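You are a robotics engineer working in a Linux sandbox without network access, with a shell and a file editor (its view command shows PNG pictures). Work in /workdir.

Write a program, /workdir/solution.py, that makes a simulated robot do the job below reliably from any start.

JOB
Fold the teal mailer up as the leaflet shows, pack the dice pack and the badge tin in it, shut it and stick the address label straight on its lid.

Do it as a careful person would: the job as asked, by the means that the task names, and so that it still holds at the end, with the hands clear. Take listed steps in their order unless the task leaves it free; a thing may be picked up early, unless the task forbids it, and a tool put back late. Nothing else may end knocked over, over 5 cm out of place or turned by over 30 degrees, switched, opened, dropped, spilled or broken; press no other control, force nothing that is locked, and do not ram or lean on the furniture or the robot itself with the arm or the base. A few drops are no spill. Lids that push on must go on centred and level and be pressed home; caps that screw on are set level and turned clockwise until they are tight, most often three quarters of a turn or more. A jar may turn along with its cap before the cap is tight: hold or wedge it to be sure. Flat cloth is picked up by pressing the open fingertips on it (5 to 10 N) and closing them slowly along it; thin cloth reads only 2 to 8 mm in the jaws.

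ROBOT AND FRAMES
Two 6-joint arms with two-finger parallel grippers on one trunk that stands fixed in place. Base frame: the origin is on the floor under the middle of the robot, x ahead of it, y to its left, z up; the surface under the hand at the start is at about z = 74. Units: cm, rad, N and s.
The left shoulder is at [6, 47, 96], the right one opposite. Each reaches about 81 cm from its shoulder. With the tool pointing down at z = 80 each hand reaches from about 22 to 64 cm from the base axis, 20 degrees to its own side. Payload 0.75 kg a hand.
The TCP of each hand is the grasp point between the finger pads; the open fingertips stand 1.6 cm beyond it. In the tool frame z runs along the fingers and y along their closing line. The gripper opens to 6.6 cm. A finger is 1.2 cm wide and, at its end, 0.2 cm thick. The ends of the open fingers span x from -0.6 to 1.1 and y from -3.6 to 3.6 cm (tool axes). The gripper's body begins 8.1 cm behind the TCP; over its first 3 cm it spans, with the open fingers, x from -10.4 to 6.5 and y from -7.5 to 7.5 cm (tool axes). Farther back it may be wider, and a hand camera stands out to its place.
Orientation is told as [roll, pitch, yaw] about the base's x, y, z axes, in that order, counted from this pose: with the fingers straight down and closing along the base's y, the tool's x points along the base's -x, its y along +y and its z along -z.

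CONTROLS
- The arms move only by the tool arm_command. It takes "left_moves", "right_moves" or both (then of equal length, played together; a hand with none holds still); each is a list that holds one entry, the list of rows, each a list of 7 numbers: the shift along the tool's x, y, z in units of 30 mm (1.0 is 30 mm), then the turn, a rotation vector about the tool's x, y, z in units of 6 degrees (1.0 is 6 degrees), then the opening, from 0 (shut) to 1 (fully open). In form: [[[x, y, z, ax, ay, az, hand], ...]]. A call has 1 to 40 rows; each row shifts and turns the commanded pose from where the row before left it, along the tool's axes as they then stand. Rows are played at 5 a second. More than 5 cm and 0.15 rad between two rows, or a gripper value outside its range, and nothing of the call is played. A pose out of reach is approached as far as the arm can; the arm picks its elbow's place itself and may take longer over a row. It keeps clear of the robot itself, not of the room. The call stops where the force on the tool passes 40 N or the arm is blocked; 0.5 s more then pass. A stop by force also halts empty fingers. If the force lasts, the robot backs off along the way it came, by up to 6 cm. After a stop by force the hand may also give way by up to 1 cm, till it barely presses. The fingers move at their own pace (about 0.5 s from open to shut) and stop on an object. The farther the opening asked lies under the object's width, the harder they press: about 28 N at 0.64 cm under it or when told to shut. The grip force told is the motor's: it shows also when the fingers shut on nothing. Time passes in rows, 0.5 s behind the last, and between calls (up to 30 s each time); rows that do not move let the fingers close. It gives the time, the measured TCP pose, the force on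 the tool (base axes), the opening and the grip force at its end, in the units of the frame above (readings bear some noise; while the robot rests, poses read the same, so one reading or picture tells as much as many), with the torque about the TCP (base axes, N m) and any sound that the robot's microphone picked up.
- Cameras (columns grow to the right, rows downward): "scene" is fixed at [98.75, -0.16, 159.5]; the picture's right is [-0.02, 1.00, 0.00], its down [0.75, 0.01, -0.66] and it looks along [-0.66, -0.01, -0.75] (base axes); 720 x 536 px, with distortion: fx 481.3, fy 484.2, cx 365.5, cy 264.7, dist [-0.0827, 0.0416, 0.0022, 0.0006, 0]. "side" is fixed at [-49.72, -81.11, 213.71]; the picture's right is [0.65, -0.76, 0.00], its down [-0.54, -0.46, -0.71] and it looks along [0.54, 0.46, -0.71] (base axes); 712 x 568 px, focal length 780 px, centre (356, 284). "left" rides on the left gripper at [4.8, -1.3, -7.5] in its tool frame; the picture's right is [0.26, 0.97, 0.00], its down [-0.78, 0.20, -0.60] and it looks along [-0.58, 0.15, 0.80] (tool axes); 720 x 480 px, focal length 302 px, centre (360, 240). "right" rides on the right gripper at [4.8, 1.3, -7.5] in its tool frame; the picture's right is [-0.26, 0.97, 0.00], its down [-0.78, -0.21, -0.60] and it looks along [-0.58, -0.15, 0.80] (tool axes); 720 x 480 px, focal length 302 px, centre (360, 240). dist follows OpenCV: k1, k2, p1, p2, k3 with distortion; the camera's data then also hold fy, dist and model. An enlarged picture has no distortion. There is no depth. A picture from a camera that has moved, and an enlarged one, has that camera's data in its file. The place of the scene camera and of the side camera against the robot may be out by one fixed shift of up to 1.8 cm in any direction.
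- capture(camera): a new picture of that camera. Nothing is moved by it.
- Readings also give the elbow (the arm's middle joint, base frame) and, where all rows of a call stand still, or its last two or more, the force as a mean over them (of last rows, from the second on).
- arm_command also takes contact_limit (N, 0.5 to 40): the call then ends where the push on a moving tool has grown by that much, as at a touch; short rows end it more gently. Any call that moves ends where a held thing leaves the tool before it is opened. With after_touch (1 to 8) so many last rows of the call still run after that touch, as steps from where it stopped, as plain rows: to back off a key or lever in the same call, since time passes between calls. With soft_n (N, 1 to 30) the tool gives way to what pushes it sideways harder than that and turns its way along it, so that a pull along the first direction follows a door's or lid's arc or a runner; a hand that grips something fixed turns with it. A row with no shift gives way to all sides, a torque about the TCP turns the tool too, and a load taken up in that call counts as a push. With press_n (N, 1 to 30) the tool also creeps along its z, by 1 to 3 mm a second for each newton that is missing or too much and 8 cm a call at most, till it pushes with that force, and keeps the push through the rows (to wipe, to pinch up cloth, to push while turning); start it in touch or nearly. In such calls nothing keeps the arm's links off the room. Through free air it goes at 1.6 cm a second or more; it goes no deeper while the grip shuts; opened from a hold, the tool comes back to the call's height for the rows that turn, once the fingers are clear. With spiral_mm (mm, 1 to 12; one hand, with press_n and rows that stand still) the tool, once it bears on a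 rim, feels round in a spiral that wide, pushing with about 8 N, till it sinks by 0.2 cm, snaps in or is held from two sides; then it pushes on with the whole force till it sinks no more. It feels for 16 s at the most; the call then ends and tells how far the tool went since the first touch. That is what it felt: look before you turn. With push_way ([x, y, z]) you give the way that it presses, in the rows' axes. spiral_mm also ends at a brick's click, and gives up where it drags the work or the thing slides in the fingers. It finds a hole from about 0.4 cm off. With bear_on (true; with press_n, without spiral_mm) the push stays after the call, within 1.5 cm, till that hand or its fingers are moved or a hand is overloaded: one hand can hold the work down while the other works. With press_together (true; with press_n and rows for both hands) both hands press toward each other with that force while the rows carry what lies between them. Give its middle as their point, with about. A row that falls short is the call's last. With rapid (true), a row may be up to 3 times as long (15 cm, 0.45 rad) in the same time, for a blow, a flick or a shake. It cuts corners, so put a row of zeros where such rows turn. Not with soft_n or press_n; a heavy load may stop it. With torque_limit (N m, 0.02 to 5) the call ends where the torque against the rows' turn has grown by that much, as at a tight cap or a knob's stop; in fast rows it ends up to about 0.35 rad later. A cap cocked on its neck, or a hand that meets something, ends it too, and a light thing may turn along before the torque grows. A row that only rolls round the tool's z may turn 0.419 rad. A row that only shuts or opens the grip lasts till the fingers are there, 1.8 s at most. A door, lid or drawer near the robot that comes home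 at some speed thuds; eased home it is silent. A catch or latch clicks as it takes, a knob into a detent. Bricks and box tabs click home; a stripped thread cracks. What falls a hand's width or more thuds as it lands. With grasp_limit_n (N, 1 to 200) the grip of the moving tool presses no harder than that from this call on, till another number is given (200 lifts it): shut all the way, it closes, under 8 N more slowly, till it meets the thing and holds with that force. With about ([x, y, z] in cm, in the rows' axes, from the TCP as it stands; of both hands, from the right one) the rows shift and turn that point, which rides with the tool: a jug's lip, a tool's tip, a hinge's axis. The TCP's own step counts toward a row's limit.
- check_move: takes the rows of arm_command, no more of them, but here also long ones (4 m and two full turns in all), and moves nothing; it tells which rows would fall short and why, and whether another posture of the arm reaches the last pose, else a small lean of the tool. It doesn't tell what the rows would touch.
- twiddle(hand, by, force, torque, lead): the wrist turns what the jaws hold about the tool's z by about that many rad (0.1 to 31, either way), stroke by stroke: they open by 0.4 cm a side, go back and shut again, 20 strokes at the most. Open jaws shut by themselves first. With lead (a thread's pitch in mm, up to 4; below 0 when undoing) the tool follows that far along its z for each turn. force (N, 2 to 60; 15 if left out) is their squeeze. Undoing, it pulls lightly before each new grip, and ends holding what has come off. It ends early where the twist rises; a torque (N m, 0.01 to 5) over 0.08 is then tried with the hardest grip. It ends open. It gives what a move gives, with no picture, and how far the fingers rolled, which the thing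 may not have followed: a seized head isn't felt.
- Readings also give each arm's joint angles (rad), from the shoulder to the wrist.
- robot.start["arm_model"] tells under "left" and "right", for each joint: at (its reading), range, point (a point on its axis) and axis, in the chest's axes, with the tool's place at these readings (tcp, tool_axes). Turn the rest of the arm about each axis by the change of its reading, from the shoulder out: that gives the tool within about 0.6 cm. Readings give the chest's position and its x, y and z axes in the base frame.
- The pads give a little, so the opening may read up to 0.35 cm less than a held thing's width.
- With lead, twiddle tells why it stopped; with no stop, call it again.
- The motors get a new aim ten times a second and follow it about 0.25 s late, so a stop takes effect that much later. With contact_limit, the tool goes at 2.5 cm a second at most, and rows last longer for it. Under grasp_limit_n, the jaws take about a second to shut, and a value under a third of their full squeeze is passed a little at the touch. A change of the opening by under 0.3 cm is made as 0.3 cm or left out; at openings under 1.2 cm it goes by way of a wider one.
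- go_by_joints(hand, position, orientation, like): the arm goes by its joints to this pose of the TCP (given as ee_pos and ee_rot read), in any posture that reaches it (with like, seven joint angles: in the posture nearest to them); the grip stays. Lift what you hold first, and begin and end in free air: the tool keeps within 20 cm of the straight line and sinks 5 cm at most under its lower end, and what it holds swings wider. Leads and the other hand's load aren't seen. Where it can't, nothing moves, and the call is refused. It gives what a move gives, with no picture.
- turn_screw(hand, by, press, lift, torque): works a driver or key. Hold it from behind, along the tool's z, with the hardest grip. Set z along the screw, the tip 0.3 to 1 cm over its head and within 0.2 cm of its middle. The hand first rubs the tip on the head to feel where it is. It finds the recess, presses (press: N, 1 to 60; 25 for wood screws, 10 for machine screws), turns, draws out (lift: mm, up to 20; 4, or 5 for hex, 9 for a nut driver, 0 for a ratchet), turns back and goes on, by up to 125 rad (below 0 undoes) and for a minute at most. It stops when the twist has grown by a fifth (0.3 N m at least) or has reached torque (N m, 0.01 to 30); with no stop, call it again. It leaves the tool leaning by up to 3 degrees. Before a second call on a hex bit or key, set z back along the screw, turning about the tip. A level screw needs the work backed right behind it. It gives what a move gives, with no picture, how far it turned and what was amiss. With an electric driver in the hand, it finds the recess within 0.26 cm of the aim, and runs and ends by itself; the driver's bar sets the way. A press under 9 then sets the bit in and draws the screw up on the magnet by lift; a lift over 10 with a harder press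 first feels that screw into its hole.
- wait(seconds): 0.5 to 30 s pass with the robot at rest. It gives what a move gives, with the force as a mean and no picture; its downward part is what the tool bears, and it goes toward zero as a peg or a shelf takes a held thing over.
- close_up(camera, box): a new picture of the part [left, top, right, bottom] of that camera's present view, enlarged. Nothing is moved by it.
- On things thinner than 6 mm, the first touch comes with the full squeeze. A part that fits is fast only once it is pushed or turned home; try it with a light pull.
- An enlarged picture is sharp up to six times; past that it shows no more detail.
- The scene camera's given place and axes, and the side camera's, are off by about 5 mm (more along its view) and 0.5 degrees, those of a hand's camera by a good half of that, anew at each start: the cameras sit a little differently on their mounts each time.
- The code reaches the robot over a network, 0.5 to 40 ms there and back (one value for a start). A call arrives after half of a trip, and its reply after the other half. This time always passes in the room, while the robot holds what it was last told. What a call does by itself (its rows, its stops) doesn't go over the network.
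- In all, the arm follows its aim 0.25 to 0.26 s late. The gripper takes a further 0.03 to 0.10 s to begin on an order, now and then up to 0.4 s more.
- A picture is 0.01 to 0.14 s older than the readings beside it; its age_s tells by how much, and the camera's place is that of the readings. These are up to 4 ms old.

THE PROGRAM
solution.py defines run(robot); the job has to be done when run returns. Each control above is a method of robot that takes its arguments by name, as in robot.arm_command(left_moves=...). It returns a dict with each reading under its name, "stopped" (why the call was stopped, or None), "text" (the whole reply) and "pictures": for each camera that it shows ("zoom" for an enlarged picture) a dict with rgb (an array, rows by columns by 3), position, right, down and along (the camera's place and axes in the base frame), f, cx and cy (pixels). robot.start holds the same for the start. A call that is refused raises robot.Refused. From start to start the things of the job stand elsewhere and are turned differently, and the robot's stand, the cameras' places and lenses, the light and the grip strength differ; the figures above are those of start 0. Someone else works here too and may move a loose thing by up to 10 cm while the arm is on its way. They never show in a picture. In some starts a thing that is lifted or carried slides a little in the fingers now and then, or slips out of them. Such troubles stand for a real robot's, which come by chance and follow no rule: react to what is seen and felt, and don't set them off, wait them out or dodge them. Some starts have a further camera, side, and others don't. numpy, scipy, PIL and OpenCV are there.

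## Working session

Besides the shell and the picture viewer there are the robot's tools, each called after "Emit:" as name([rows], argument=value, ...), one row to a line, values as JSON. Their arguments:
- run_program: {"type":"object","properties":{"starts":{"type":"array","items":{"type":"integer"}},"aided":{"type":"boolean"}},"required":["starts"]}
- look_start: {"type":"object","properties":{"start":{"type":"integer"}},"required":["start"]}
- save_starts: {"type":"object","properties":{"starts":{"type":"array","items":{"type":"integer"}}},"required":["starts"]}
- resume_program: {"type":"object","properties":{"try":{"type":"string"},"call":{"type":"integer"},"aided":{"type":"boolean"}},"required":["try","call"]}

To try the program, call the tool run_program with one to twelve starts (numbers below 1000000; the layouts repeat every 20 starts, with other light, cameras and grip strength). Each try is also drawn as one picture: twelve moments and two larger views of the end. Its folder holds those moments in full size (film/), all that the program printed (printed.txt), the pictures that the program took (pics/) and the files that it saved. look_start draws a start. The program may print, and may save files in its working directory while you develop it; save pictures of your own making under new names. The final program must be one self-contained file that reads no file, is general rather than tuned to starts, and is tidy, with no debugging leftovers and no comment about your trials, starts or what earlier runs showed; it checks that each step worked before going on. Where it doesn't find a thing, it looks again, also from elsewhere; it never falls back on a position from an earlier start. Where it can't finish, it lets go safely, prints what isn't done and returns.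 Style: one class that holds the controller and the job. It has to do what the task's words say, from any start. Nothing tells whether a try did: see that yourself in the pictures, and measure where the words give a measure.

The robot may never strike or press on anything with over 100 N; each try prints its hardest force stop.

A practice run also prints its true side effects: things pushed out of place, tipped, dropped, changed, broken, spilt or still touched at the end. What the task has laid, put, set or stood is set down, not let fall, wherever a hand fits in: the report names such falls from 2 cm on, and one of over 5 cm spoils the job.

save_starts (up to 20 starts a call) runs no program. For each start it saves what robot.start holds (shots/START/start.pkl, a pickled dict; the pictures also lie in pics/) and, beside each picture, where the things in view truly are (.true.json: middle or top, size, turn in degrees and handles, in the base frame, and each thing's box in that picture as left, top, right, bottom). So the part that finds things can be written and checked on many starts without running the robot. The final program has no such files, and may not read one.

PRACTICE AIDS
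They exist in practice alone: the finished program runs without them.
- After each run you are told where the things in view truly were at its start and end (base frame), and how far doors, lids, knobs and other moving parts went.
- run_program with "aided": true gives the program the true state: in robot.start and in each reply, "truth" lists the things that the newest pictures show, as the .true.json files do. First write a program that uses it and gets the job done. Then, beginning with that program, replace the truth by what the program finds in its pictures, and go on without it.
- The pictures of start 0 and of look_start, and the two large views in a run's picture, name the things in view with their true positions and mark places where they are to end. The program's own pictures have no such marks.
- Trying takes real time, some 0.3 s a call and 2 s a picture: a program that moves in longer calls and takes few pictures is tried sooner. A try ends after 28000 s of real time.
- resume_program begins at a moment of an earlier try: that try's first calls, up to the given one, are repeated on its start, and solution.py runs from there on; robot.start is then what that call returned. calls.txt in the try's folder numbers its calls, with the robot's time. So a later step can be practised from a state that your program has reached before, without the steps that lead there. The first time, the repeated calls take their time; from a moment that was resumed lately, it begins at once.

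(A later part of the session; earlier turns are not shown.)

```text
truly, parts that move: teal mailer right outer wall turns from 90 (shut) to 0 (open) degrees: -0 at the start, -2.9 to 90.4 on the way, 89.5 at the end; teal mailer right back ear turns from 90 (shut) to 0 (open) degrees: 0 at the start, -73.5 to 145.2 on the way, 89.5 at the end; teal mailer right wall top turns from 90 (shut) to 0 (open) degrees: 0 at the start, -0.7 to 99 on the way, 93.1 at the end; teal mailer back wall turns from 90 (shut) to 0 (open) degrees: -0 at the start, -0.1 to 161.4 on the way, 91.1 at the end; teal mailer right front ear turns from 90 (shut) to 0 (open) degrees: -0 at the start, -68.3 to 165.4 on the way, 89.5 at the end; teal mailer right inner wall turns from 90 (shut) to 0 (open) degrees: 0 at the start, 0 to 109.3 on the way, 86.2 at the end; teal mailer front wall turns from 90 (shut) to 0 (open) degrees: -0 at the start, -0 to 159.8 on the way, 89.4 at the end; teal mailer right lid wing turns from 90 (shut) to 0 (open) degrees: 0 at the start, 0 to 172 on the way, 100 at the end
The mailer is folded, packed, shut and labelled.

start 203: the program ran to its end; ended at 1156 s after 410 calls; force stops 0; side effects: none; picture: runs/136_start203/film.png
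truly, at the start (base frame, cm): teal mailer middle [28.5, 1.1, 74.1], turned -72.0 degrees; dice pack middle [57.3, 46.5, 74.9], turned -69.0 degrees; teal mailer inside top [28.9, 1.2, 74.3], turned -72.0 degrees; badge tin middle [42.8, 43.6, 74.8], turned -7.0 degrees; address label middle [38.7, -39.0, 81.5], turned -59.0 degrees; teal mailer left lid wing middle [41.0, 16.2, 74.1], turned to 0.0 degrees (shut 90.0, open 0.0); teal mailer left back ear middle [32.8, 14.5, 74.1], turned to 0.0 degrees (shut 90.0, open 0.0); teal mailer left inner wall middle [22.6, 19.0, 74.1], turned to 0.0 degrees (shut 90.0, open 0.0); teal mailer left wall top middle [23.6, 15.9, 74.1], turned to 0.0 degrees (shut 90.0, open 0.0); teal mailer left outer wall middle [24.7, 12.8, 74.1], turned to -0.0 degrees (shut 90.0, open 0.0); teal mailer front wall middle [20.6, -1.5, 74.1], turned to 0.0 degrees (shut 90.0, open 0.0); teal mailer right outer wall middle [32.4, -10.6, 74.1], turned to -0.0 degrees (shut 90.0, open 0.0); teal mailer right front ear middle [24.3, -12.3, 74.1], turned to -0.0 degrees (shut 90.0, open 0.0); teal mailer back wall middle [36.5, 3.7, 74.1], turned to -0.0 degrees (shut 90.0, open 0.0); teal mailer right wall top middle [33.4, -13.7, 74.1], turned to 0.0 degrees (shut 90.0, open 0.0); teal mailer lid middle [44.2, 6.3, 74.1], turned to -0.0 degrees (shut 90.0, open 0.0)
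truly, at the end (base frame, cm): teal mailer middle [39.0, 2.4, 74.1], turned -91.0 degrees; badge tin middle [38.8, -0.7, 75.1], turned -86.0 degrees; address label middle [39.0, 0.6, 80.0], turned -92.0 degrees; teal mailer left wall top middle [39.2, 11.4, 80.0], turned to 92.4 degrees (shut 90.0, open 0.0); label feeder middle [42.8, -36.5, 77.7], turned -59.0 degrees; teal mailer left front ear middle [36.1, 11.4, 77.0], turned to 89.5 degrees (shut 90.0, open 0.0); teal mailer left outer wall middle [39.2, 11.7, 77.1], turned to 89.5 degrees (shut 90.0, open 0.0); teal mailer left lid wing middle [39.3, 10.2, 77.7], turned to 99.9 degrees (shut 90.0, open 0.0); teal mailer left inner wall middle [39.2, 11.0, 77.1], turned to 86.9 degrees (shut 90.0, open 0.0); teal mailer right wall top middle [38.7, -6.7, 80.0], turned to 92.8 degrees (shut 90.0, open 0.0); teal mailer left back ear middle [42.2, 11.3, 76.9], turned to 89.5 degrees (shut 90.0, open 0.0); teal mailer right front ear middle [35.7, -6.6, 77.0], turned to 89.5 degrees (shut 90.0, open 0.0); teal mailer right outer wall middle [38.7, -7.0, 77.1], turned to 89.5 degrees (shut 90.0, open 0.0); teal mailer right inner wall middle [38.7, -6.3, 77.1], turned to 86.5 degrees (shut 90.0, open 0.0); teal mailer right lid wing middle [38.9, -5.5, 77.7], turned to 100.0 degrees (shut 90.0, open 0.0); teal mailer lid middle [39.0, 2.4, 79.8], turned to 91.5 degrees (shut 90.0, open 0.0)
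truly, parts that move: teal mailer left lid wing turns from 90 (shut) to 0 (open) degrees: 0 at the start, -3.6 to 172 on the way, 99.9 at the end; teal mailer left back ear turns from 90 (shut) to 0 (open) degrees: 0 at the start, -75.4 to 149 on the way, 89.5 at the end; teal mailer left inner wall turns from 90 (shut) to 0 (open) degrees: 0 at the start, 0 to 110.6 on the way, 86.9 at the end; teal mailer left wall top turns from 90 (shut) to 0 (open) degrees: 0 at the start, -0.5 to 94.8 on the way, 92.4 at the end; teal mailer left outer wall turns from 90 (shut) to 0 (open) degrees: -0 at the start, -0 to 90.4 on the way, 89.5 at the end; teal mailer front wall turns from 90 (shut) to 0 (open) degrees: 0 at the start, 0 to 160.2 on the way, 89.4 at the end; teal mailer right outer wall turns from 90 (shut) to 0 (open) degrees: -0 at the start, -2.7 to 90.5 on the way, 89.5 at the end; teal mailer right front ear turns from 90 (shut) to 0 (open) degrees: -0 at the start, -68.4 to 163.9 on the way, 89.5 at the end
Trying again: the arm stopped: out of reach
The mailer is folded, packed, shut and labelled.

start 204: the program ran to its end; ended at 1112 s after 408 calls; force stops 0; side effects: none; picture: runs/136_start204/film.png
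truly, at the start (base frame, cm): teal mailer middle [28.6, -1.1, 74.1], turned -97.0 degrees; dice pack middle [24.8, 27.8, 74.9], turned 49.0 degrees; teal mailer inside top [29.0, -1.1, 74.3], turned -97.0 degrees; badge tin middle [40.3, 39.7, 74.8], turned -103.0 degrees; address label middle [55.6, -47.4, 81.5], turned -110.0 degrees; teal mailer right back ear middle [35.4, -13.3, 74.1], turned to 0.0 degrees (shut 90.0, open 0.0); teal mailer right outer wall middle [27.2, -13.3, 74.1], turned to -0.0 degrees (shut 90.0, open 0.0); teal mailer right wall top middle [26.8, -16.6, 74.1], turned to 0.0 degrees (shut 90.0, open 0.0); teal mailer right inner wall middle [26.4, -19.8, 74.1], turned to 0.0 degrees (shut 90.0, open 0.0); teal mailer right lid wing middle [43.9, -13.3, 74.1], turned to 0.0 degrees (shut 90.0, open 0.0); teal mailer back wall middle [36.9, -2.1, 74.1], turned to -0.0 degrees (shut 90.0, open 0.0); teal mailer left wall top middle [30.4, 14.4, 74.1], turned to 0.0 degrees (shut 90.0, open 0.0); teal mailer left outer wall middle [30.1, 11.1, 74.1], turned to -0.0 degrees (shut 90.0, open 0.0); teal mailer left inner wall middle [30.8, 17.6, 74.1], turned to 0.0 degrees (shut 90.0, open 0.0); teal mailer right front ear middle [19.1, -11.4, 74.1], turned to -0.0 degrees (shut 90.0, open 0.0); teal mailer left back ear middle [38.1, 9.2, 74.1], turned to 0.0 degrees (shut 90.0, open 0.0)
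truly, at the end (base frame, cm): teal mailer middle [37.7, 2.6, 74.1], turned -89.0 degrees; dice pack middle [37.2, 6.0, 75.2], turned -180.0 degrees; teal mailer inside top [38.1, 2.6, 74.3], turned -89.0 degrees; badge tin middle [37.2, -0.5, 75.1], turned 178.0 degrees; address label middle [37.4, 0.8, 80.0], turned -90.0 degrees; teal mailer left wall top middle [37.6, 11.6, 80.0], turned to 90.7 degrees (shut 90.0, open 0.0); teal mailer left front ear middle [34.5, 11.5, 77.0], turned to 89.5 degrees (shut 90.0, open 0.0); teal mailer left outer wall middle [37.6, 11.9, 77.1], turned to 89.5 degrees (shut 90.0, open 0.0); teal mailer left lid wing middle [37.7, 10.4, 77.7], turned to 99.4 degrees (shut 90.0, open 0.0); teal mailer left inner wall middle [37.6, 11.2, 77.1], turned to 88.6 degrees (shut 90.0, open 0.0); teal mailer left back ear middle [40.6, 11.6, 76.9], turned to 89.5 degrees (shut 90.0, open 0.0); teal mailer right wall top middle [37.8, -6.5, 80.0], turned to 93.4 degrees (shut 90.0, open 0.0); teal mailer right front ear middle [34.7, -6.5, 77.0], turned to 89.5 degrees (shut 90.0, open 0.0); teal mailer right outer wall middle [37.8, -6.8, 77.1], turned to 89.5 degrees (shut 90.0, open 0.0); teal mailer lid middle [37.7, 2.6, 79.8], turned to 91.5 degrees (shut 90.0, open 0.0); teal mailer right inner wall middle [37.8, -6.1, 77.1], turned to 85.9 degrees (shut 90.0, open 0.0)
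truly, parts that move: teal mailer right back ear turns from 90 (shut) to 0 (open) degrees: 0 at the start, -76 to 146.7 on the way, 89.5 at the end; teal mailer right outer wall turns from 90 (shut) to 0 (open) degrees: -0 at the start, -3.2 to 90.4 on the way, 89.5 at the end; teal mailer right wall top turns from 90 (shut) to 0 (open) degrees: 0 at the start, -0.7 to 99.1 on the way, 93.4 at the end; teal mailer right inner wall turns from 90 (shut) to 0 (open) degrees: 0 at the start, 0 to 110 on the way, 85.9 at the end; teal mailer right lid wing turns from 90 (shut) to 0 (open) degrees: 0 at the start, 0 to 172 on the way, 99.9 at the end; teal mailer back wall turns from 90 (shut) to 0 (open) degrees: -0 at the start, -0.1 to 162 on the way, 91 at the end; teal mailer left wall top turns from 90 (shut) to 0 (open) degrees: 0 at the start, -0.8 to 93.1 on the way, 90.7 at the end; teal mailer left outer wall turns from 90 (shut) to 0 (open) degrees: -0 at the start, -0 to 90.4 on the way, 89.5 at the end
The mailer is folded, packed, shut and labelled.

start 205: the program ran to its end; ended at 1137 s after 402 calls; force stops 0; side effects: none; picture: runs/136_start205/film.png
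truly, at the start (base frame, cm): teal mailer middle [29.9, 8.6, 74.1], turned -57.0 degrees; dice pack middle [63.8, 30.3, 74.9], turned 175.0 degrees; teal mailer inside top [30.2, 8.8, 74.3], turned -57.0 degrees; badge tin middle [62.4, 37.4, 74.8], turned 10.0 degrees; address label middle [57.3, -33.1, 81.5], turned -76.0 degrees; teal mailer right wall top middle [38.3, -4.5, 74.1], turned to 0.0 degrees (shut 90.0, open 0.0); teal mailer right outer wall middle [36.5, -1.7, 74.1], turned to -0.0 degrees (shut 90.0, open 0.0); teal mailer right inner wall middle [40.0, -7.2, 74.1], turned to 0.0 degrees (shut 90.0, open 0.0); teal mailer right front ear middle [29.1, -5.4, 74.1], turned to -0.0 degrees (shut 90.0, open 0.0); teal mailer right back ear middle [42.9, 3.5, 74.1], turned to 0.0 degrees (shut 90.0, open 0.0); teal mailer front wall middle [22.9, 4.1, 74.1], turned to 0.0 degrees (shut 90.0, open 0.0); teal mailer back wall middle [36.9, 13.1, 74.1], turned to -0.0 degrees (shut 90.0, open 0.0); teal mailer left back ear middle [30.7, 22.6, 74.1], turned to 0.0 degrees (shut 90.0, open 0.0); teal mailer left lid wing middle [38.3, 26.3, 74.1], turned to 0.0 degrees (shut 90.0, open 0.0); teal mailer right lid wing middle [49.4, 8.8, 74.1], turned to 0.0 degrees (shut 90.0, open 0.0); teal mailer left outer wall middle [23.3, 19.0, 74.1], turned to -0.0 degrees (shut 90.0, open 0.0)
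truly, at the end (base frame, cm): teal mailer middle [38.5, 2.4, 74.1], turned -89.0 degrees; dice pack middle [37.8, 5.9, 75.2], turned -179.0 degrees; teal mailer inside top [38.9, 2.4, 74.3], turned -89.0 degrees; badge tin middle [38.2, -0.6, 75.1], turned 52.0 degrees; address label middle [38.3, 0.6, 80.0], turned -90.0 degrees; teal mailer left wall top middle [38.4, 11.4, 80.0], turned to 92.9 degrees (shut 90.0, open 0.0); teal mailer left front ear middle [35.3, 11.4, 77.0], turned to 89.5 degrees (shut 90.0, open 0.0); teal mailer left outer wall middle [38.4, 11.7, 77.1], turned to 89.5 degrees (shut 90.0, open 0.0); teal mailer left inner wall middle [38.4, 11.0, 77.1], turned to 86.4 degrees (shut 90.0, open 0.0); teal mailer left lid wing middle [38.5, 10.2, 77.7], turned to 99.8 degrees (shut 90.0, open 0.0); teal mailer left back ear middle [41.4, 11.4, 76.9], turned to 89.5 degrees (shut 90.0, open 0.0); teal mailer right wall top middle [38.5, -6.7, 80.0], turned to 93.1 degrees (shut 90.0, open 0.0); teal mailer right front ear middle [35.5, -6.7, 77.0], turned to 89.5 degrees (shut 90.0, open 0.0); teal mailer right outer wall middle [38.6, -7.0, 77.1], turned to 89.5 degrees (shut 90.0, open 0.0); teal mailer right inner wall middle [38.5, -6.3, 77.1], turned to 86.2 degrees (shut 90.0, open 0.0); teal mailer right lid wing middle [38.6, -5.5, 77.7], turned to 99.7 degrees (shut 90.0, open 0.0)
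truly, parts that move: teal mailer right wall top turns from 90 (shut) to 0 (open) degrees: 0 at the start, -0.8 to 99.1 on the way, 93.1 at the end; teal mailer right outer wall turns from 90 (shut) to 0 (open) degrees: -0 at the start, -3.4 to 90.5 on the way, 89.5 at the end; teal mailer right inner wall turns from 90 (shut) to 0 (open) degrees: 0 at the start, 0 to 109.5 on the way, 86.2 at the end; teal mailer right front ear turns from 90 (shut) to 0 (open) degrees: -0 at the start, -64 to 160.4 on the way, 89.5 at the end; teal mailer right back ear turns from 90 (shut) to 0 (open) degrees: 0 at the start, -74.5 to 155.8 on the way, 89.5 at the end; teal mailer front wall turns from 90 (shut) to 0 (open) degrees: 0 at the start, 0 to 158.6 on the way, 89.3 at the end; teal mailer back wall turns from 90 (shut) to 0 (open) degrees: -0 at the start, -0.1 to 161.5 on the way, 91.1 at the end; teal mailer left back ear turns from 90 (shut) to 0 (open) degrees: 0 at the start, -74.5 to 147.4 on the way, 89.5 at the end
The mailer is folded, packed, shut and labelled.

start 206: the program ran to its end; ended at 1119 s after 396 calls; force stops 0; side effects: none; picture: runs/136_start206/film.png
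truly, at the start (base frame, cm): teal mailer middle [32.2, -1.2, 74.1], turned -113.0 degrees; dice pack middle [42.4, 33.5, 74.9], turned 9.0 degrees; teal mailer inside top [32.5, -1.3, 74.3], turned -113.0 degrees; badge tin middle [57.3, 32.7, 74.8], turned -35.0 degrees; address label middle [37.5, -49.5, 81.5], turned -79.0 degrees; teal mailer right back ear middle [35.2, -14.9, 74.1], turned to 0.0 degrees (shut 90.0, open 0.0); teal mailer right outer wall middle [27.3, -12.5, 74.1], turned to -0.0 degrees (shut 90.0, open 0.0); teal mailer right wall top middle [26.0, -15.5, 74.1], turned to 0.0 degrees (shut 90.0, open 0.0); teal mailer back wall middle [39.8, -4.5, 74.1], turned to -0.0 degrees (shut 90.0, open 0.0); teal mailer right inner wall middle [24.7, -18.4, 74.1], turned to 0.0 degrees (shut 90.0, open 0.0); teal mailer right lid wing middle [43.3, -17.3, 74.1], turned to 0.0 degrees (shut 90.0, open 0.0); teal mailer right front ear middle [20.1, -8.3, 74.1], turned to -0.0 degrees (shut 90.0, open 0.0); teal mailer lid middle [47.3, -7.7, 74.1], turned to -0.0 degrees (shut 90.0, open 0.0); teal mailer left front ear middle [29.1, 12.5, 74.1], turned to -0.0 degrees (shut 90.0, open 0.0); teal mailer left wall top middle [38.4, 13.1, 74.1], turned to 0.0 degrees (shut 90.0, open 0.0); teal mailer left outer wall middle [37.0, 10.1, 74.1], turned to -0.0 degrees (shut 90.0, open 0.0)
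truly, at the end (base frame, cm): teal mailer middle [38.1, 1.9, 74.1], turned -93.0 degrees; dice pack middle [37.9, 5.6, 75.2], turned 177.0 degrees; teal mailer inside top [38.5, 1.9, 74.3], turned -93.0 degrees; address label middle [37.7, 0.2, 80.0], turned -93.0 degrees; teal mailer left wall top middle [38.6, 10.9, 80.0], turned to 93.0 degrees (shut 90.0, open 0.0); teal mailer left front ear middle [35.5, 11.0, 77.0], turned to 89.5 degrees (shut 90.0, open 0.0); teal mailer left outer wall middle [38.6, 11.2, 77.1], turned to 89.5 degrees (shut 90.0, open 0.0); teal mailer right wall top middle [37.6, -7.1, 80.0], turned to 93.4 degrees (shut 90.0, open 0.0); teal mailer left inner wall middle [38.5, 10.5, 77.1], turned to 86.3 degrees (shut 90.0, open 0.0); teal mailer left lid wing middle [38.6, 9.7, 77.7], turned to 100.0 degrees (shut 90.0, open 0.0); teal mailer left back ear middle [41.5, 10.7, 76.9], turned to 89.5 degrees (shut 90.0, open 0.0); teal mailer right outer wall middle [37.6, -7.5, 77.1], turned to 89.5 degrees (shut 90.0, open 0.0); teal mailer right front ear middle [34.6, -7.0, 77.0], turned to 89.5 degrees (shut 90.0, open 0.0); teal mailer right inner wall middle [37.7, -6.7, 77.1], turned to 85.8 degrees (shut 90.0, open 0.0); teal mailer right lid wing middle [37.8, -5.9, 77.7], turned to 100.0 degrees (shut 90.0, open 0.0); teal mailer right back ear middle [40.6, -7.3, 76.9], turned to 89.5 degrees (shut 90.0, open 0.0)
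truly, parts that move: teal mailer right back ear turns from 90 (shut) to 0 (open) degrees: 0 at the start, -77.9 to 140.9 on the way, 89.5 at the end; teal mailer right outer wall turns from 90 (shut) to 0 (open) degrees: -0 at the start, -2.5 to 90.5 on the way, 89.5 at the end; teal mailer right wall top turns from 90 (shut) to 0 (open) degrees: 0 at the start, -0.7 to 98.9 on the way, 93.4 at the end; teal mailer back wall turns from 90 (shut) to 0 (open) degrees: -0 at the start, -0.1 to 162.5 on the way, 91 at the end; teal mailer right inner wall turns from 90 (shut) to 0 (open) degrees: 0 at the start, 0 to 109.1 on the way, 85.8 at the end; teal mailer right lid wing turns from 90 (shut) to 0 (open) degrees: 0 at the start, 0 to 172 on the way, 100 at the end; teal mailer right front ear turns from 90 (shut) to 0 (open) degrees: -0 at the start, -68.3 to 166.1 on the way, 89.5 at the end; teal mailer lid turns from 90 (shut) to 0 (open) degrees: -0 at the start, -1.4 to 91.5 on the way, 91.5 at the end
The mailer is folded, packed, shut and labelled.

start 207: the program ran to its end; ended at 1106 s after 391 calls; force stops 0; side effects: none; picture: runs/136_start207/film.png
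truly, at the start (base frame, cm): teal mailer middle [31.4, 11.4, 74.1], turned -105.0 degrees; dice pack middle [63.4, 46.9, 74.9], turned 8.0 degrees; teal mailer inside top [31.8, 11.3, 74.3], turned -105.0 degrees; badge tin middle [38.7, 37.7, 74.8], turned -76.0 degrees; address label middle [55.1, -38.6, 81.5], turned -109.0 degrees; teal mailer right back ear middle [36.3, -1.7, 74.1], turned to 0.0 degrees (shut 90.0, open 0.0); teal mailer right wall top middle [27.2, -3.6, 74.1], turned to 0.0 degrees (shut 90.0, open 0.0); teal mailer right outer wall middle [28.1, -0.4, 74.1], turned to -0.0 degrees (shut 90.0, open 0.0); teal mailer right inner wall middle [26.4, -6.7, 74.1], turned to 0.0 degrees (shut 90.0, open 0.0); teal mailer right lid wing middle [44.6, -3.0, 74.1], turned to 0.0 degrees (shut 90.0, open 0.0); teal mailer left inner wall middle [36.4, 29.6, 74.1], turned to 0.0 degrees (shut 90.0, open 0.0); teal mailer left wall top middle [35.5, 26.5, 74.1], turned to 0.0 degrees (shut 90.0, open 0.0); teal mailer left outer wall middle [34.6, 23.3, 74.1], turned to -0.0 degrees (shut 90.0, open 0.0); teal mailer back wall middle [39.4, 9.2, 74.1], turned to -0.0 degrees (shut 90.0, open 0.0); teal mailer left back ear middle [42.3, 20.2, 74.1], turned to 0.0 degrees (shut 90.0, open 0.0); teal mailer right front ear middle [20.4, 2.7, 74.1], turned to -0.0 degrees (shut 90.0, open 0.0)
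truly, at the end (base frame, cm): teal mailer middle [37.3, 2.6, 74.1], turned -92.0 degrees; dice pack middle [37.2, 5.9, 75.2], turned -2.0 degrees; teal mailer inside top [37.7, 2.6, 74.3], turned -92.0 degrees; badge tin middle [37.1, -0.2, 75.1], turned -157.0 degrees; address label middle [37.2, 0.8, 80.0], turned -92.0 degrees; teal mailer left wall top middle [37.6, 11.6, 80.0], turned to 91.8 degrees (shut 90.0, open 0.0); teal mailer left front ear middle [34.6, 11.8, 77.0], turned to 89.5 degrees (shut 90.0, open 0.0); teal mailer left outer wall middle [37.6, 12.0, 77.1], turned to 89.5 degrees (shut 90.0, open 0.0); teal mailer left lid wing middle [37.7, 10.4, 77.7], turned to 100.0 degrees (shut 90.0, open 0.0); teal mailer left inner wall middle [37.6, 11.3, 77.1], turned to 87.5 degrees (shut 90.0, open 0.0); teal mailer left back ear middle [40.6, 11.5, 76.9], turned to 89.5 degrees (shut 90.0, open 0.0); teal mailer right wall top middle [36.9, -6.4, 80.0], turned to 93.3 degrees (shut 90.0, open 0.0); teal mailer right outer wall middle [36.9, -6.7, 77.1], turned to 89.5 degrees (shut 90.0, open 0.0); teal mailer right inner wall middle [36.9, -6.0, 77.1], turned to 86.0 degrees (shut 90.0, open 0.0); teal mailer lid middle [37.3, 2.6, 79.8], turned to 91.5 degrees (shut 90.0, open 0.0); teal mailer right lid wing middle [37.1, -5.2, 77.7], turned to 100.1 degrees (shut 90.0, open 0.0)
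truly, parts that move: teal mailer right back ear turns from 90 (shut) to 0 (open) degrees: 0 at the start, -77.3 to 155.9 on the way, 89.5 at the end; teal mailer right wall top turns from 90 (shut) to 0 (open) degrees: 0 at the start, -0.7 to 99.1 on the way, 93.3 at the end; teal mailer right outer wall turns from 90 (shut) to 0 (open) degrees: -0 at the start, -3.2 to 90.4 on the way, 89.5 at the end; teal mailer right inner wall turns from 90 (shut) to 0 (open) degrees: 0 at the start, 0 to 109.9 on the way, 86 at the end; teal mailer right lid wing turns from 90 (shut) to 0 (open) degrees: 0 at the start, 0 to 172 on the way, 100.1 at the end; teal mailer left inner wall turns from 90 (shut) to 0 (open) degrees: 0 at the start, -0.1 to 110.2 on the way, 87.5 at the end; teal mailer left wall top turns from 90 (shut) to 0 (open) degrees: 0 at the start, -0.4 to 94.7 on the way, 91.8 at the end; teal mailer left outer wall turns from 90 (shut) to 0 (open) degrees: -0 at the start, -0.3 to 90.4 on the way, 89.5 at the end
The mailer is folded, packed, shut and labelled.

start 208: the program ran to its end; ended at 1130 s after 398 calls; force stops 0; side effects: none; picture: runs/136_start208/film.png
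truly, at the start (base frame, cm): teal mailer middle [32.4, -6.8, 74.1], turned -72.0 degrees; dice pack middle [41.3, 38.0, 74.9], turned 121.0 degrees; teal mailer inside top [32.8, -6.7, 74.3], turned -72.0 degrees; badge tin middle [61.4, 34.7, 74.8], turned 97.0 degrees; address label middle [53.5, -45.6, 81.5], turned -117.0 degrees; teal mailer left lid wing middle [45.0, 8.2, 74.1], turned to 0.0 degrees (shut 90.0, open 0.0); teal mailer left back ear middle [36.7, 6.6, 74.1], turned to 0.0 degrees (shut 90.0, open 0.0); teal mailer left inner wall middle [26.6, 11.1, 74.1], turned to 0.0 degrees (shut 90.0, open 0.0); teal mailer left wall top middle [27.6, 8.1, 74.1], turned to 0.0 degrees (shut 90.0, open 0.0); teal mailer left outer wall middle [28.6, 4.9, 74.1], turned to -0.0 degrees (shut 90.0, open 0.0); teal mailer front wall middle [24.5, -9.3, 74.1], turned to 0.0 degrees (shut 90.0, open 0.0); lead plug middle [41.4, 48.6, 74.7], turned -90.0 degrees; teal mailer right front ear middle [28.1, -20.1, 74.1], turned to -0.0 degrees (shut 90.0, open 0.0); teal mailer right outer wall middle [36.2, -18.5, 74.1], turned to -0.0 degrees (shut 90.0, open 0.0); teal mailer lid middle [48.2, -1.7, 74.1], turned to -0.0 degrees (shut 90.0, open 0.0); teal mailer left front ear middle [21.1, 1.5, 74.1], turned to -0.0 degrees (shut 90.0, open 0.0)
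truly, at the end (base frame, cm): teal mailer middle [38.6, 2.4, 74.1], turned -91.0 degrees; dice pack middle [38.4, 5.6, 75.2], turned -1.0 degrees; teal mailer inside top [39.0, 2.4, 74.3], turned -91.0 degrees; badge tin middle [38.6, -0.5, 75.1], turned 136.0 degrees; address label middle [38.5, 0.9, 80.0], turned -91.0 degrees; teal mailer left wall top middle [38.8, 11.4, 80.0], turned to 92.8 degrees (shut 90.0, open 0.0); teal mailer left front ear middle [35.7, 11.5, 77.0], turned to 89.5 degrees (shut 90.0, open 0.0); teal mailer left outer wall middle [38.8, 11.7, 77.1], turned to 89.5 degrees (shut 90.0, open 0.0); teal mailer left lid wing middle [38.8, 10.2, 77.7], turned to 100.0 degrees (shut 90.0, open 0.0); teal mailer left inner wall middle [38.8, 11.0, 77.1], turned to 86.5 degrees (shut 90.0, open 0.0); teal mailer right wall top middle [38.4, -6.6, 80.0], turned to 93.4 degrees (shut 90.0, open 0.0); teal mailer left back ear middle [41.7, 11.3, 76.9], turned to 89.5 degrees (shut 90.0, open 0.0); teal mailer right front ear middle [35.3, -6.6, 77.0], turned to 89.5 degrees (shut 90.0, open 0.0); teal mailer right outer wall middle [38.4, -7.0, 77.1], turned to 89.5 degrees (shut 90.0, open 0.0); teal mailer right inner wall middle [38.4, -6.2, 77.1], turned to 85.9 degrees (shut 90.0, open 0.0); teal mailer right lid wing middle [38.5, -5.4, 77.7], turned to 100.1 degrees (shut 90.0, open 0.0)
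truly, parts that move: teal mailer left lid wing turns from 90 (shut) to 0 (open) degrees: 0 at the start, -5.2 to 172 on the way, 100 at the end; teal mailer left back ear turns from 90 (shut) to 0 (open) degrees: 0 at the start, -76.9 to 146.5 on the way, 89.5 at the end; teal mailer left inner wall turns from 90 (shut) to 0 (open) degrees: 0 at the start, -0.1 to 111 on the way, 86.5 at the end; teal mailer left wall top turns from 90 (shut) to 0 (open) degrees: 0 at the start, -0.4 to 94.5 on the way, 92.8 at the end; teal mailer left outer wall turns from 90 (shut) to 0 (open) degrees: -0 at the start, -0 to 90.4 on the way, 89.5 at the end; teal mailer front wall turns from 90 (shut) to 0 (open) degrees: 0 at the start, 0 to 155.8 on the way, 89.4 at the end; teal mailer right front ear turns from 90 (shut) to 0 (open) degrees: -0 at the start, -55 to 158.7 on the way, 89.5 at the end; teal mailer right outer wall turns from 90 (shut) to 0 (open) degrees: -0 at the start, -3.9 to 90.4 on the way, 89.5 at the end
The mailer is folded, packed, shut and labelled.

start 209: the program ran to its end; ended at 1108 s after 392 calls; force stops 0; side effects: none; picture: runs/136_start209/film.png
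truly, at the start (base frame, cm): teal mailer middle [26.7, 5.5, 74.1], turned -69.0 degrees; dice pack middle [59.0, 33.5, 74.9], turned 150.0 degrees; teal mailer inside top [27.1, 5.6, 74.3], turned -69.0 degrees; badge tin middle [47.9, 32.9, 74.8], turned -176.0 degrees; address label middle [58.4, -42.9, 81.5], turned -69.0 degrees; teal mailer right wall top middle [32.3, -9.1, 74.1], turned to 0.0 degrees (shut 90.0, open 0.0); teal mailer right inner wall middle [33.5, -12.1, 74.1], turned to 0.0 degrees (shut 90.0, open 0.0); teal mailer right outer wall middle [31.2, -6.0, 74.1], turned to -0.0 degrees (shut 90.0, open 0.0); teal mailer right back ear middle [38.5, -2.2, 74.1], turned to 0.0 degrees (shut 90.0, open 0.0); teal mailer left lid wing middle [38.4, 21.1, 74.1], turned to 0.0 degrees (shut 90.0, open 0.0); teal mailer right front ear middle [23.2, -8.1, 74.1], turned to -0.0 degrees (shut 90.0, open 0.0); teal mailer right lid wing middle [45.9, 1.8, 74.1], turned to 0.0 degrees (shut 90.0, open 0.0); teal mailer left back ear middle [30.2, 19.0, 74.1], turned to 0.0 degrees (shut 90.0, open 0.0); teal mailer back wall middle [34.5, 8.5, 74.1], turned to -0.0 degrees (shut 90.0, open 0.0); teal mailer tuck flap middle [49.4, 14.3, 74.1], turned to -0.0 degrees (shut 90.0, open 0.0); teal mailer front wall middle [18.9, 2.4, 74.1], turned to 0.0 degrees (shut 90.0, open 0.0)
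truly, at the end (base frame, cm): teal mailer middle [38.1, 2.5, 74.1], turned -91.0 degrees; dice pack middle [37.6, 5.7, 75.2], turned 178.0 degrees; teal mailer inside top [38.5, 2.5, 74.3], turned -91.0 degrees; address label middle [38.0, 0.7, 80.0], turned -91.0 degrees; teal mailer left wall top middle [38.3, 11.6, 80.0], turned to 92.7 degrees (shut 90.0, open 0.0); teal mailer left front ear middle [35.3, 11.6, 77.0], turned to 89.5 degrees (shut 90.0, open 0.0); teal mailer left outer wall middle [38.3, 11.9, 77.1], turned to 89.5 degrees (shut 90.0, open 0.0); teal mailer left lid wing middle [38.4, 10.4, 77.7], turned to 100.1 degrees (shut 90.0, open 0.0); teal mailer left inner wall middle [38.3, 11.2, 77.1], turned to 86.6 degrees (shut 90.0, open 0.0); teal mailer left back ear middle [41.3, 11.5, 76.9], turned to 89.5 degrees (shut 90.0, open 0.0); teal mailer right wall top middle [37.9, -6.5, 80.0], turned to 93.4 degrees (shut 90.0, open 0.0); teal mailer right outer wall middle [37.9, -6.8, 77.1], turned to 89.5 degrees (shut 90.0, open 0.0); teal mailer right inner wall middle [37.9, -6.1, 77.1], turned to 85.9 degrees (shut 90.0, open 0.0); teal mailer right lid wing middle [38.0, -5.3, 77.7], turned to 100.2 degrees (shut 90.0, open 0.0); teal mailer lid middle [38.2, 2.5, 79.8], turned to 91.5 degrees (shut 90.0, open 0.0); teal mailer right back ear middle [40.9, -6.5, 76.9], turned to 89.5 degrees (shut 90.0, open 0.0)
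truly, parts that move: teal mailer right wall top turns from 90 (shut) to 0 (open) degrees: 0 at the start, -0.7 to 99.1 on the way, 93.4 at the end; teal mailer right inner wall turns from 90 (shut) to 0 (open) degrees: 0 at the start, -0.2 to 110.4 on the way, 85.9 at the end; teal mailer right outer wall turns from 90 (shut) to 0 (open) degrees: -0 at the start, -4.2 to 90.4 on the way, 89.5 at the end; teal mailer right back ear turns from 90 (shut) to 0 (open) degrees: 0 at the start, -76.2 to 153.4 on the way, 89.5 at the end; teal mailer left lid wing turns from 90 (shut) to 0 (open) degrees: 0 at the start, -4.8 to 172 on the way, 100.1 at the end; teal mailer right front ear turns from 90 (shut) to 0 (open) degrees: -0 at the start, -58.1 to 163.2 on the way, 89.5 at the end; teal mailer right lid wing turns from 90 (shut) to 0 (open) degrees: 0 at the start, 0 to 172 on the way, 100.2 at the end; teal mailer left back ear turns from 90 (shut) to 0 (open) degrees: 0 at the start, -76.2 to 149.6 on the way, 89.5 at the end
The mailer is folded, packed, shut and labelled.

start 210: the program ran to its end; ended at 1152 s after 411 calls; force stops 0; side effects: none; picture: runs/136_start210/film.png
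truly, at the start (base frame, cm): teal mailer middle [29.0, -1.2, 74.1], turned -55.0 degrees; dice pack middle [65.1, 36.8, 74.9], turned -30.0 degrees; teal mailer inside top [29.4, -1.0, 74.3], turned -55.0 degrees; badge tin middle [55.4, 40.8, 74.8], turned 92.0 degrees; address label middle [34.9, -33.3, 81.5], turned -106.0 degrees; teal mailer left lid wing middle [36.7, 16.8, 74.1], turned to 0.0 degrees (shut 90.0, open 0.0); teal mailer tuck flap middle [49.0, 12.8, 74.1], turned to -0.0 degrees (shut 90.0, open 0.0); teal mailer left back ear middle [29.3, 12.8, 74.1], turned to 0.0 degrees (shut 90.0, open 0.0); teal mailer lid middle [42.6, 8.3, 74.1], turned to -0.0 degrees (shut 90.0, open 0.0); teal mailer front wall middle [22.2, -5.9, 74.1], turned to 0.0 degrees (shut 90.0, open 0.0); teal mailer right front ear middle [28.8, -15.2, 74.1], turned to -0.0 degrees (shut 90.0, open 0.0); teal mailer back wall middle [35.9, 3.6, 74.1], turned to -0.0 degrees (shut 90.0, open 0.0); teal mailer right outer wall middle [36.1, -11.3, 74.1], turned to -0.0 degrees (shut 90.0, open 0.0); teal mailer right wall top middle [38.0, -14.0, 74.1], turned to 0.0 degrees (shut 90.0, open 0.0); teal mailer left wall top middle [20.1, 11.6, 74.1], turned to 0.0 degrees (shut 90.0, open 0.0); teal mailer left inner wall middle [18.3, 14.2, 74.1], turned to 0.0 degrees (shut 90.0, open 0.0)
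truly, at the end (base frame, cm): teal mailer middle [37.7, 2.9, 74.1], turned -91.0 degrees; dice pack middle [37.4, 6.8, 75.2], turned -1.0 degrees; teal mailer inside top [38.1, 2.9, 74.3], turned -91.0 degrees; badge tin middle [37.7, 0.0, 75.1], turned 131.0 degrees; address label middle [37.5, 1.2, 80.0], turned -91.0 degrees; teal mailer left wall top middle [37.9, 11.9, 80.0], turned to 92.2 degrees (shut 90.0, open 0.0); label feeder middle [39.5, -34.6, 77.7], turned -105.0 degrees; teal mailer left front ear middle [34.8, 12.0, 77.0], turned to 89.5 degrees (shut 90.0, open 0.0); teal mailer left outer wall middle [37.9, 12.3, 77.1], turned to 89.5 degrees (shut 90.0, open 0.0); teal mailer left lid wing middle [37.9, 10.7, 77.7], turned to 99.9 degrees (shut 90.0, open 0.0); teal mailer left inner wall middle [37.9, 11.5, 77.1], turned to 87.1 degrees (shut 90.0, open 0.0); teal mailer left back ear middle [40.8, 11.9, 76.9], turned to 89.5 degrees (shut 90.0, open 0.0); teal mailer right wall top middle [37.5, -6.1, 80.0], turned to 93.6 degrees (shut 90.0, open 0.0); teal mailer right front ear middle [34.4, -6.0, 77.0], turned to 89.5 degrees (shut 90.0, open 0.0); teal mailer right outer wall middle [37.5, -6.4, 77.1], turned to 89.5 degrees (shut 90.0, open 0.0); teal mailer lid middle [37.7, 2.9, 79.8], turned to 91.5 degrees (shut 90.0, open 0.0)
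truly, parts that move: teal mailer left lid wing turns from 90 (shut) to 0 (open) degrees: 0 at the start, -4.5 to 172 on the way, 99.9 at the end; teal mailer tuck flap turns from 90 (shut) to 0 (open) degrees: -0 at the start, -1.1 to 116 on the way, 88.1 at the end; teal mailer left back ear turns from 90 (shut) to 0 (open) degrees: 0 at the start, -76.4 to 136.9 on the way, 89.5 at the end; teal mailer lid turns from 90 (shut) to 0 (open) degrees: -0 at the start, -1.9 to 91.5 on the way, 91.5 at the end; teal mailer front wall turns from 90 (shut) to 0 (open) degrees: 0 at the start, 0 to 160.2 on the way, 89.4 at the end; teal mailer right front ear turns from 90 (shut) to 0 (open) degrees: -0 at the start, -69.7 to 166.3 on the way, 89.5 at the end; teal mailer back wall turns from 90 (shut) to 0 (open) degrees: -0 at the start, -0.1 to 162 on the way, 91 at the end; teal mailer right outer wall turns from 90 (shut) to 0 (open) degrees: -0 at the start, -3.2 to 90.5 on the way, 89.5 at the end
The mailer is folded, packed, shut and labelled.

start 211: the program ran to its end; ended at 1208 s after 439 calls; force stops 0; side effects: none; picture: runs/136_start211/film.png
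truly, at the start (base frame, cm): teal mailer middle [33.8, -10.4, 74.1], turned -67.0 degrees; dice pack middle [42.5, 27.6, 74.9], turned -16.0 degrees; teal mailer inside top [34.1, -10.3, 74.3], turned -67.0 degrees; badge tin middle [57.0, 22.4, 74.8], turned 125.0 degrees; address label middle [33.0, -58.3, 81.5], turned -80.0 degrees; teal mailer right outer wall middle [38.6, -21.7, 74.1], turned to -0.0 degrees (shut 90.0, open 0.0); teal mailer right wall top middle [39.9, -24.7, 74.1], turned to 0.0 degrees (shut 90.0, open 0.0); teal mailer right front ear middle [30.7, -24.1, 74.1], turned to -0.0 degrees (shut 90.0, open 0.0); teal mailer right back ear middle [45.8, -17.6, 74.1], turned to 0.0 degrees (shut 90.0, open 0.0); teal mailer right inner wall middle [41.2, -27.7, 74.1], turned to 0.0 degrees (shut 90.0, open 0.0); teal mailer front wall middle [26.1, -13.7, 74.1], turned to 0.0 degrees (shut 90.0, open 0.0); teal mailer back wall middle [41.5, -7.1, 74.1], turned to -0.0 degrees (shut 90.0, open 0.0); teal mailer right lid wing middle [53.1, -13.4, 74.1], turned to 0.0 degrees (shut 90.0, open 0.0); teal mailer left inner wall middle [26.4, 6.9, 74.1], turned to 0.0 degrees (shut 90.0, open 0.0); teal mailer left wall top middle [27.6, 3.9, 74.1], turned to 0.0 degrees (shut 90.0, open 0.0); teal mailer left outer wall middle [28.9, 0.9, 74.1], turned to -0.0 degrees (shut 90.0, open 0.0)
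truly, at the end (base frame, cm): teal mailer middle [38.3, 2.1, 74.1], turned -92.0 degrees; dice pack middle [38.0, 5.6, 75.2], turned 179.0 degrees; teal mailer inside top [38.7, 2.1, 74.3], turned -92.0 degrees; badge tin middle [38.4, -0.8, 75.1], turned 84.0 degrees; address label middle [38.0, 0.6, 80.0], turned -93.0 degrees; teal mailer left wall top middle [38.7, 11.1, 80.0], turned to 92.8 degrees (shut 90.0, open 0.0); teal mailer left front ear middle [35.6, 11.2, 77.0], turned to 89.5 degrees (shut 90.0, open 0.0); teal mailer left outer wall middle [38.7, 11.4, 77.1], turned to 89.5 degrees (shut 90.0, open 0.0); teal mailer right wall top middle [37.9, -6.9, 80.0], turned to 92.9 degrees (shut 90.0, open 0.0); teal mailer left inner wall middle [38.6, 10.7, 77.1], turned to 86.5 degrees (shut 90.0, open 0.0); teal mailer left lid wing middle [38.7, 9.9, 77.7], turned to 100.2 degrees (shut 90.0, open 0.0); teal mailer left back ear middle [41.6, 11.0, 76.9], turned to 89.5 degrees (shut 90.0, open 0.0); lead plug middle [41.4, 38.6, 74.7], turned -90.0 degrees; teal mailer right front ear middle [34.9, -6.8, 77.0], turned to 89.5 degrees (shut 90.0, open 0.0); teal mailer right outer wall middle [37.9, -7.3, 77.1], turned to 89.5 degrees (shut 90.0, open 0.0); motor lead middle [29.1, 42.2, 74.3]
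truly, parts that move: teal mailer right outer wall turns from 90 (shut) to 0 (open) degrees: -0 at the start, -3.3 to 90.5 on the way, 89.5 at the end; teal mailer right wall top turns from 90 (shut) to 0 (open) degrees: 0 at the start, -0.7 to 98.8 on the way, 92.9 at the end; teal mailer right front ear turns from 90 (shut) to 0 (open) degrees: -0 at the start, -62.7 to 166.7 on the way, 89.5 at the end; teal mailer right back ear turns from 90 (shut) to 0 (open) degrees: 0 at the start, -73.2 to 140.3 on the way, 89.5 at the end; teal mailer right inner wall turns from 90 (shut) to 0 (open) degrees: 0 at the start, 0 to 109.6 on the way, 86.4 at the end; teal mailer front wall turns from 90 (shut) to 0 (open) degrees: 0 at the start, 0 to 158.3 on the way, 89.4 at the end; teal mailer back wall turns from 90 (shut) to 0 (open) degrees: -0 at the start, -0.1 to 161.2 on the way, 91 at the end; teal mailer right lid wing turns from 90 (shut) to 0 (open) degrees: 0 at the start, 0 to 171.9 on the way, 99.4 at the end
The mailer is folded, packed, shut and labelled.
```

View /workdir/runs/136_start203/film.png

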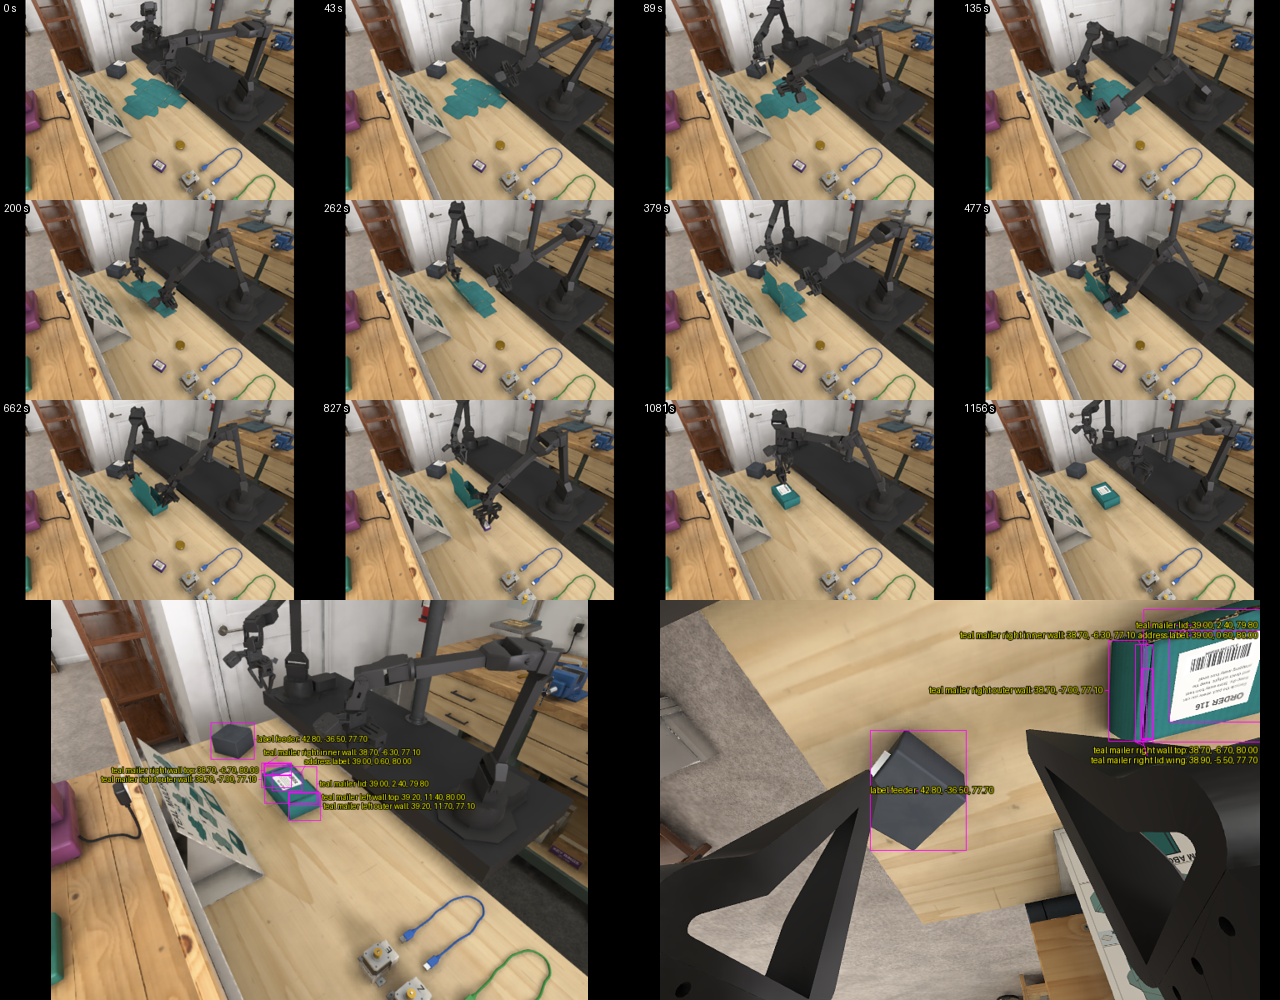

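```bash
cd /workdir && ls runs/136_start203 runs/136_start203/film && ls runs/136_start203/pics | wc -l && for d in runs/136_*; do echo $d: $(cat $d/printed.txt); done; tail -n 60 runs/136_start203/calls.txt | cut -c1-220
```

```text
runs/136_start203:
calls.txt
film
film.png
pics
printed.txt
solution.py

runs/136_start203/film:
00_0s.png
01_43s.png
02_89s.png
03_135s.png
04_200s.png
05_262s.png
06_379s.png
07_477s.png
08_662s.png
09_827s.png
10_1081s.png
11_1156s.png
206
runs/136_start200: The mailer is folded, packed, shut and labelled.
runs/136_start201: Trying again: the badge tin was missed The mailer is folded, packed, shut and labelled.
runs/136_start202: The mailer is folded, packed, shut and labelled.
runs/136_start203: Trying again: the arm stopped: out of reach The mailer is folded, packed, shut and labelled.
runs/136_start204: The mailer is folded, packed, shut and labelled.
runs/136_start205: The mailer is folded, packed, shut and labelled.
runs/136_start206: The mailer is folded, packed, shut and labelled.
runs/136_start207: The mailer is folded, packed, shut and labelled.
runs/136_start208: The mailer is folded, packed, shut and labelled.
runs/136_start209: The mailer is folded, packed, shut and labelled.
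runs/136_start210: The mailer is folded, packed, shut and labelled.
runs/136_start211: The mailer is folded, packed, shut and labelled.
351 974.1 s capture
352 974.1 s capture
353 982.0 s arm_command
354 985.1 s arm_command
355 992.0 s arm_command
356 999.3 s arm_command
357 1001.9 s arm_command
358 1002.7 s go_by_joints
359 1003.4 s go_by_joints
360 1008.2 s arm_command
361 1008.9 s go_by_joints
362 1009.7 s go_by_joints
363 1011.0 s arm_command
364 1014.1 s arm_command
365 1016.0 s arm_command
366 1020.2 s arm_command
367 1026.7 s wait
368 1030.6 s arm_command
369 1032.5 s arm_command
370 1036.2 s arm_command
371 1036.3 s capture
372 1036.3 s capture
373 1045.4 s arm_command
374 1045.4 s capture
375 1047.3 s arm_command
376 1047.3 s capture
377 1051.3 s arm_command
378 1056.2 s arm_command
379 1061.6 s arm_command
380 1066.5 s arm_command
381 1069.2 s arm_command
382 1074.0 s arm_command
383 1074.0 s capture
384 1081.5 s arm_command
385 1087.4 s arm_command
386 1090.3 s arm_command
387 1092.1 s arm_command
388 1094.6 s arm_command
389 1098.5 s arm_command
390 1100.1 s arm_command
391 1103.4 s arm_command
392 1103.5 s capture
393 1103.5 s capture
394 1108.7 s arm_command
395 1108.7 s capture
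396 1117.6 s arm_command
397 1126.1 s arm_command
398 1132.2 s arm_command
399 1133.8 s arm_command
400 1138.8 s arm_command
401 1138.8 s capture
402 1138.8 s capture
403 1144.0 s arm_command
404 1144.0 s capture
405 1145.1 s go_by_joints
406 1145.9 s go_by_joints
407 1149.2 s arm_command
408 1152.5 s arm_command
409 1154.3 s go_by_joints
410 1156.3 s go_by_joints
```

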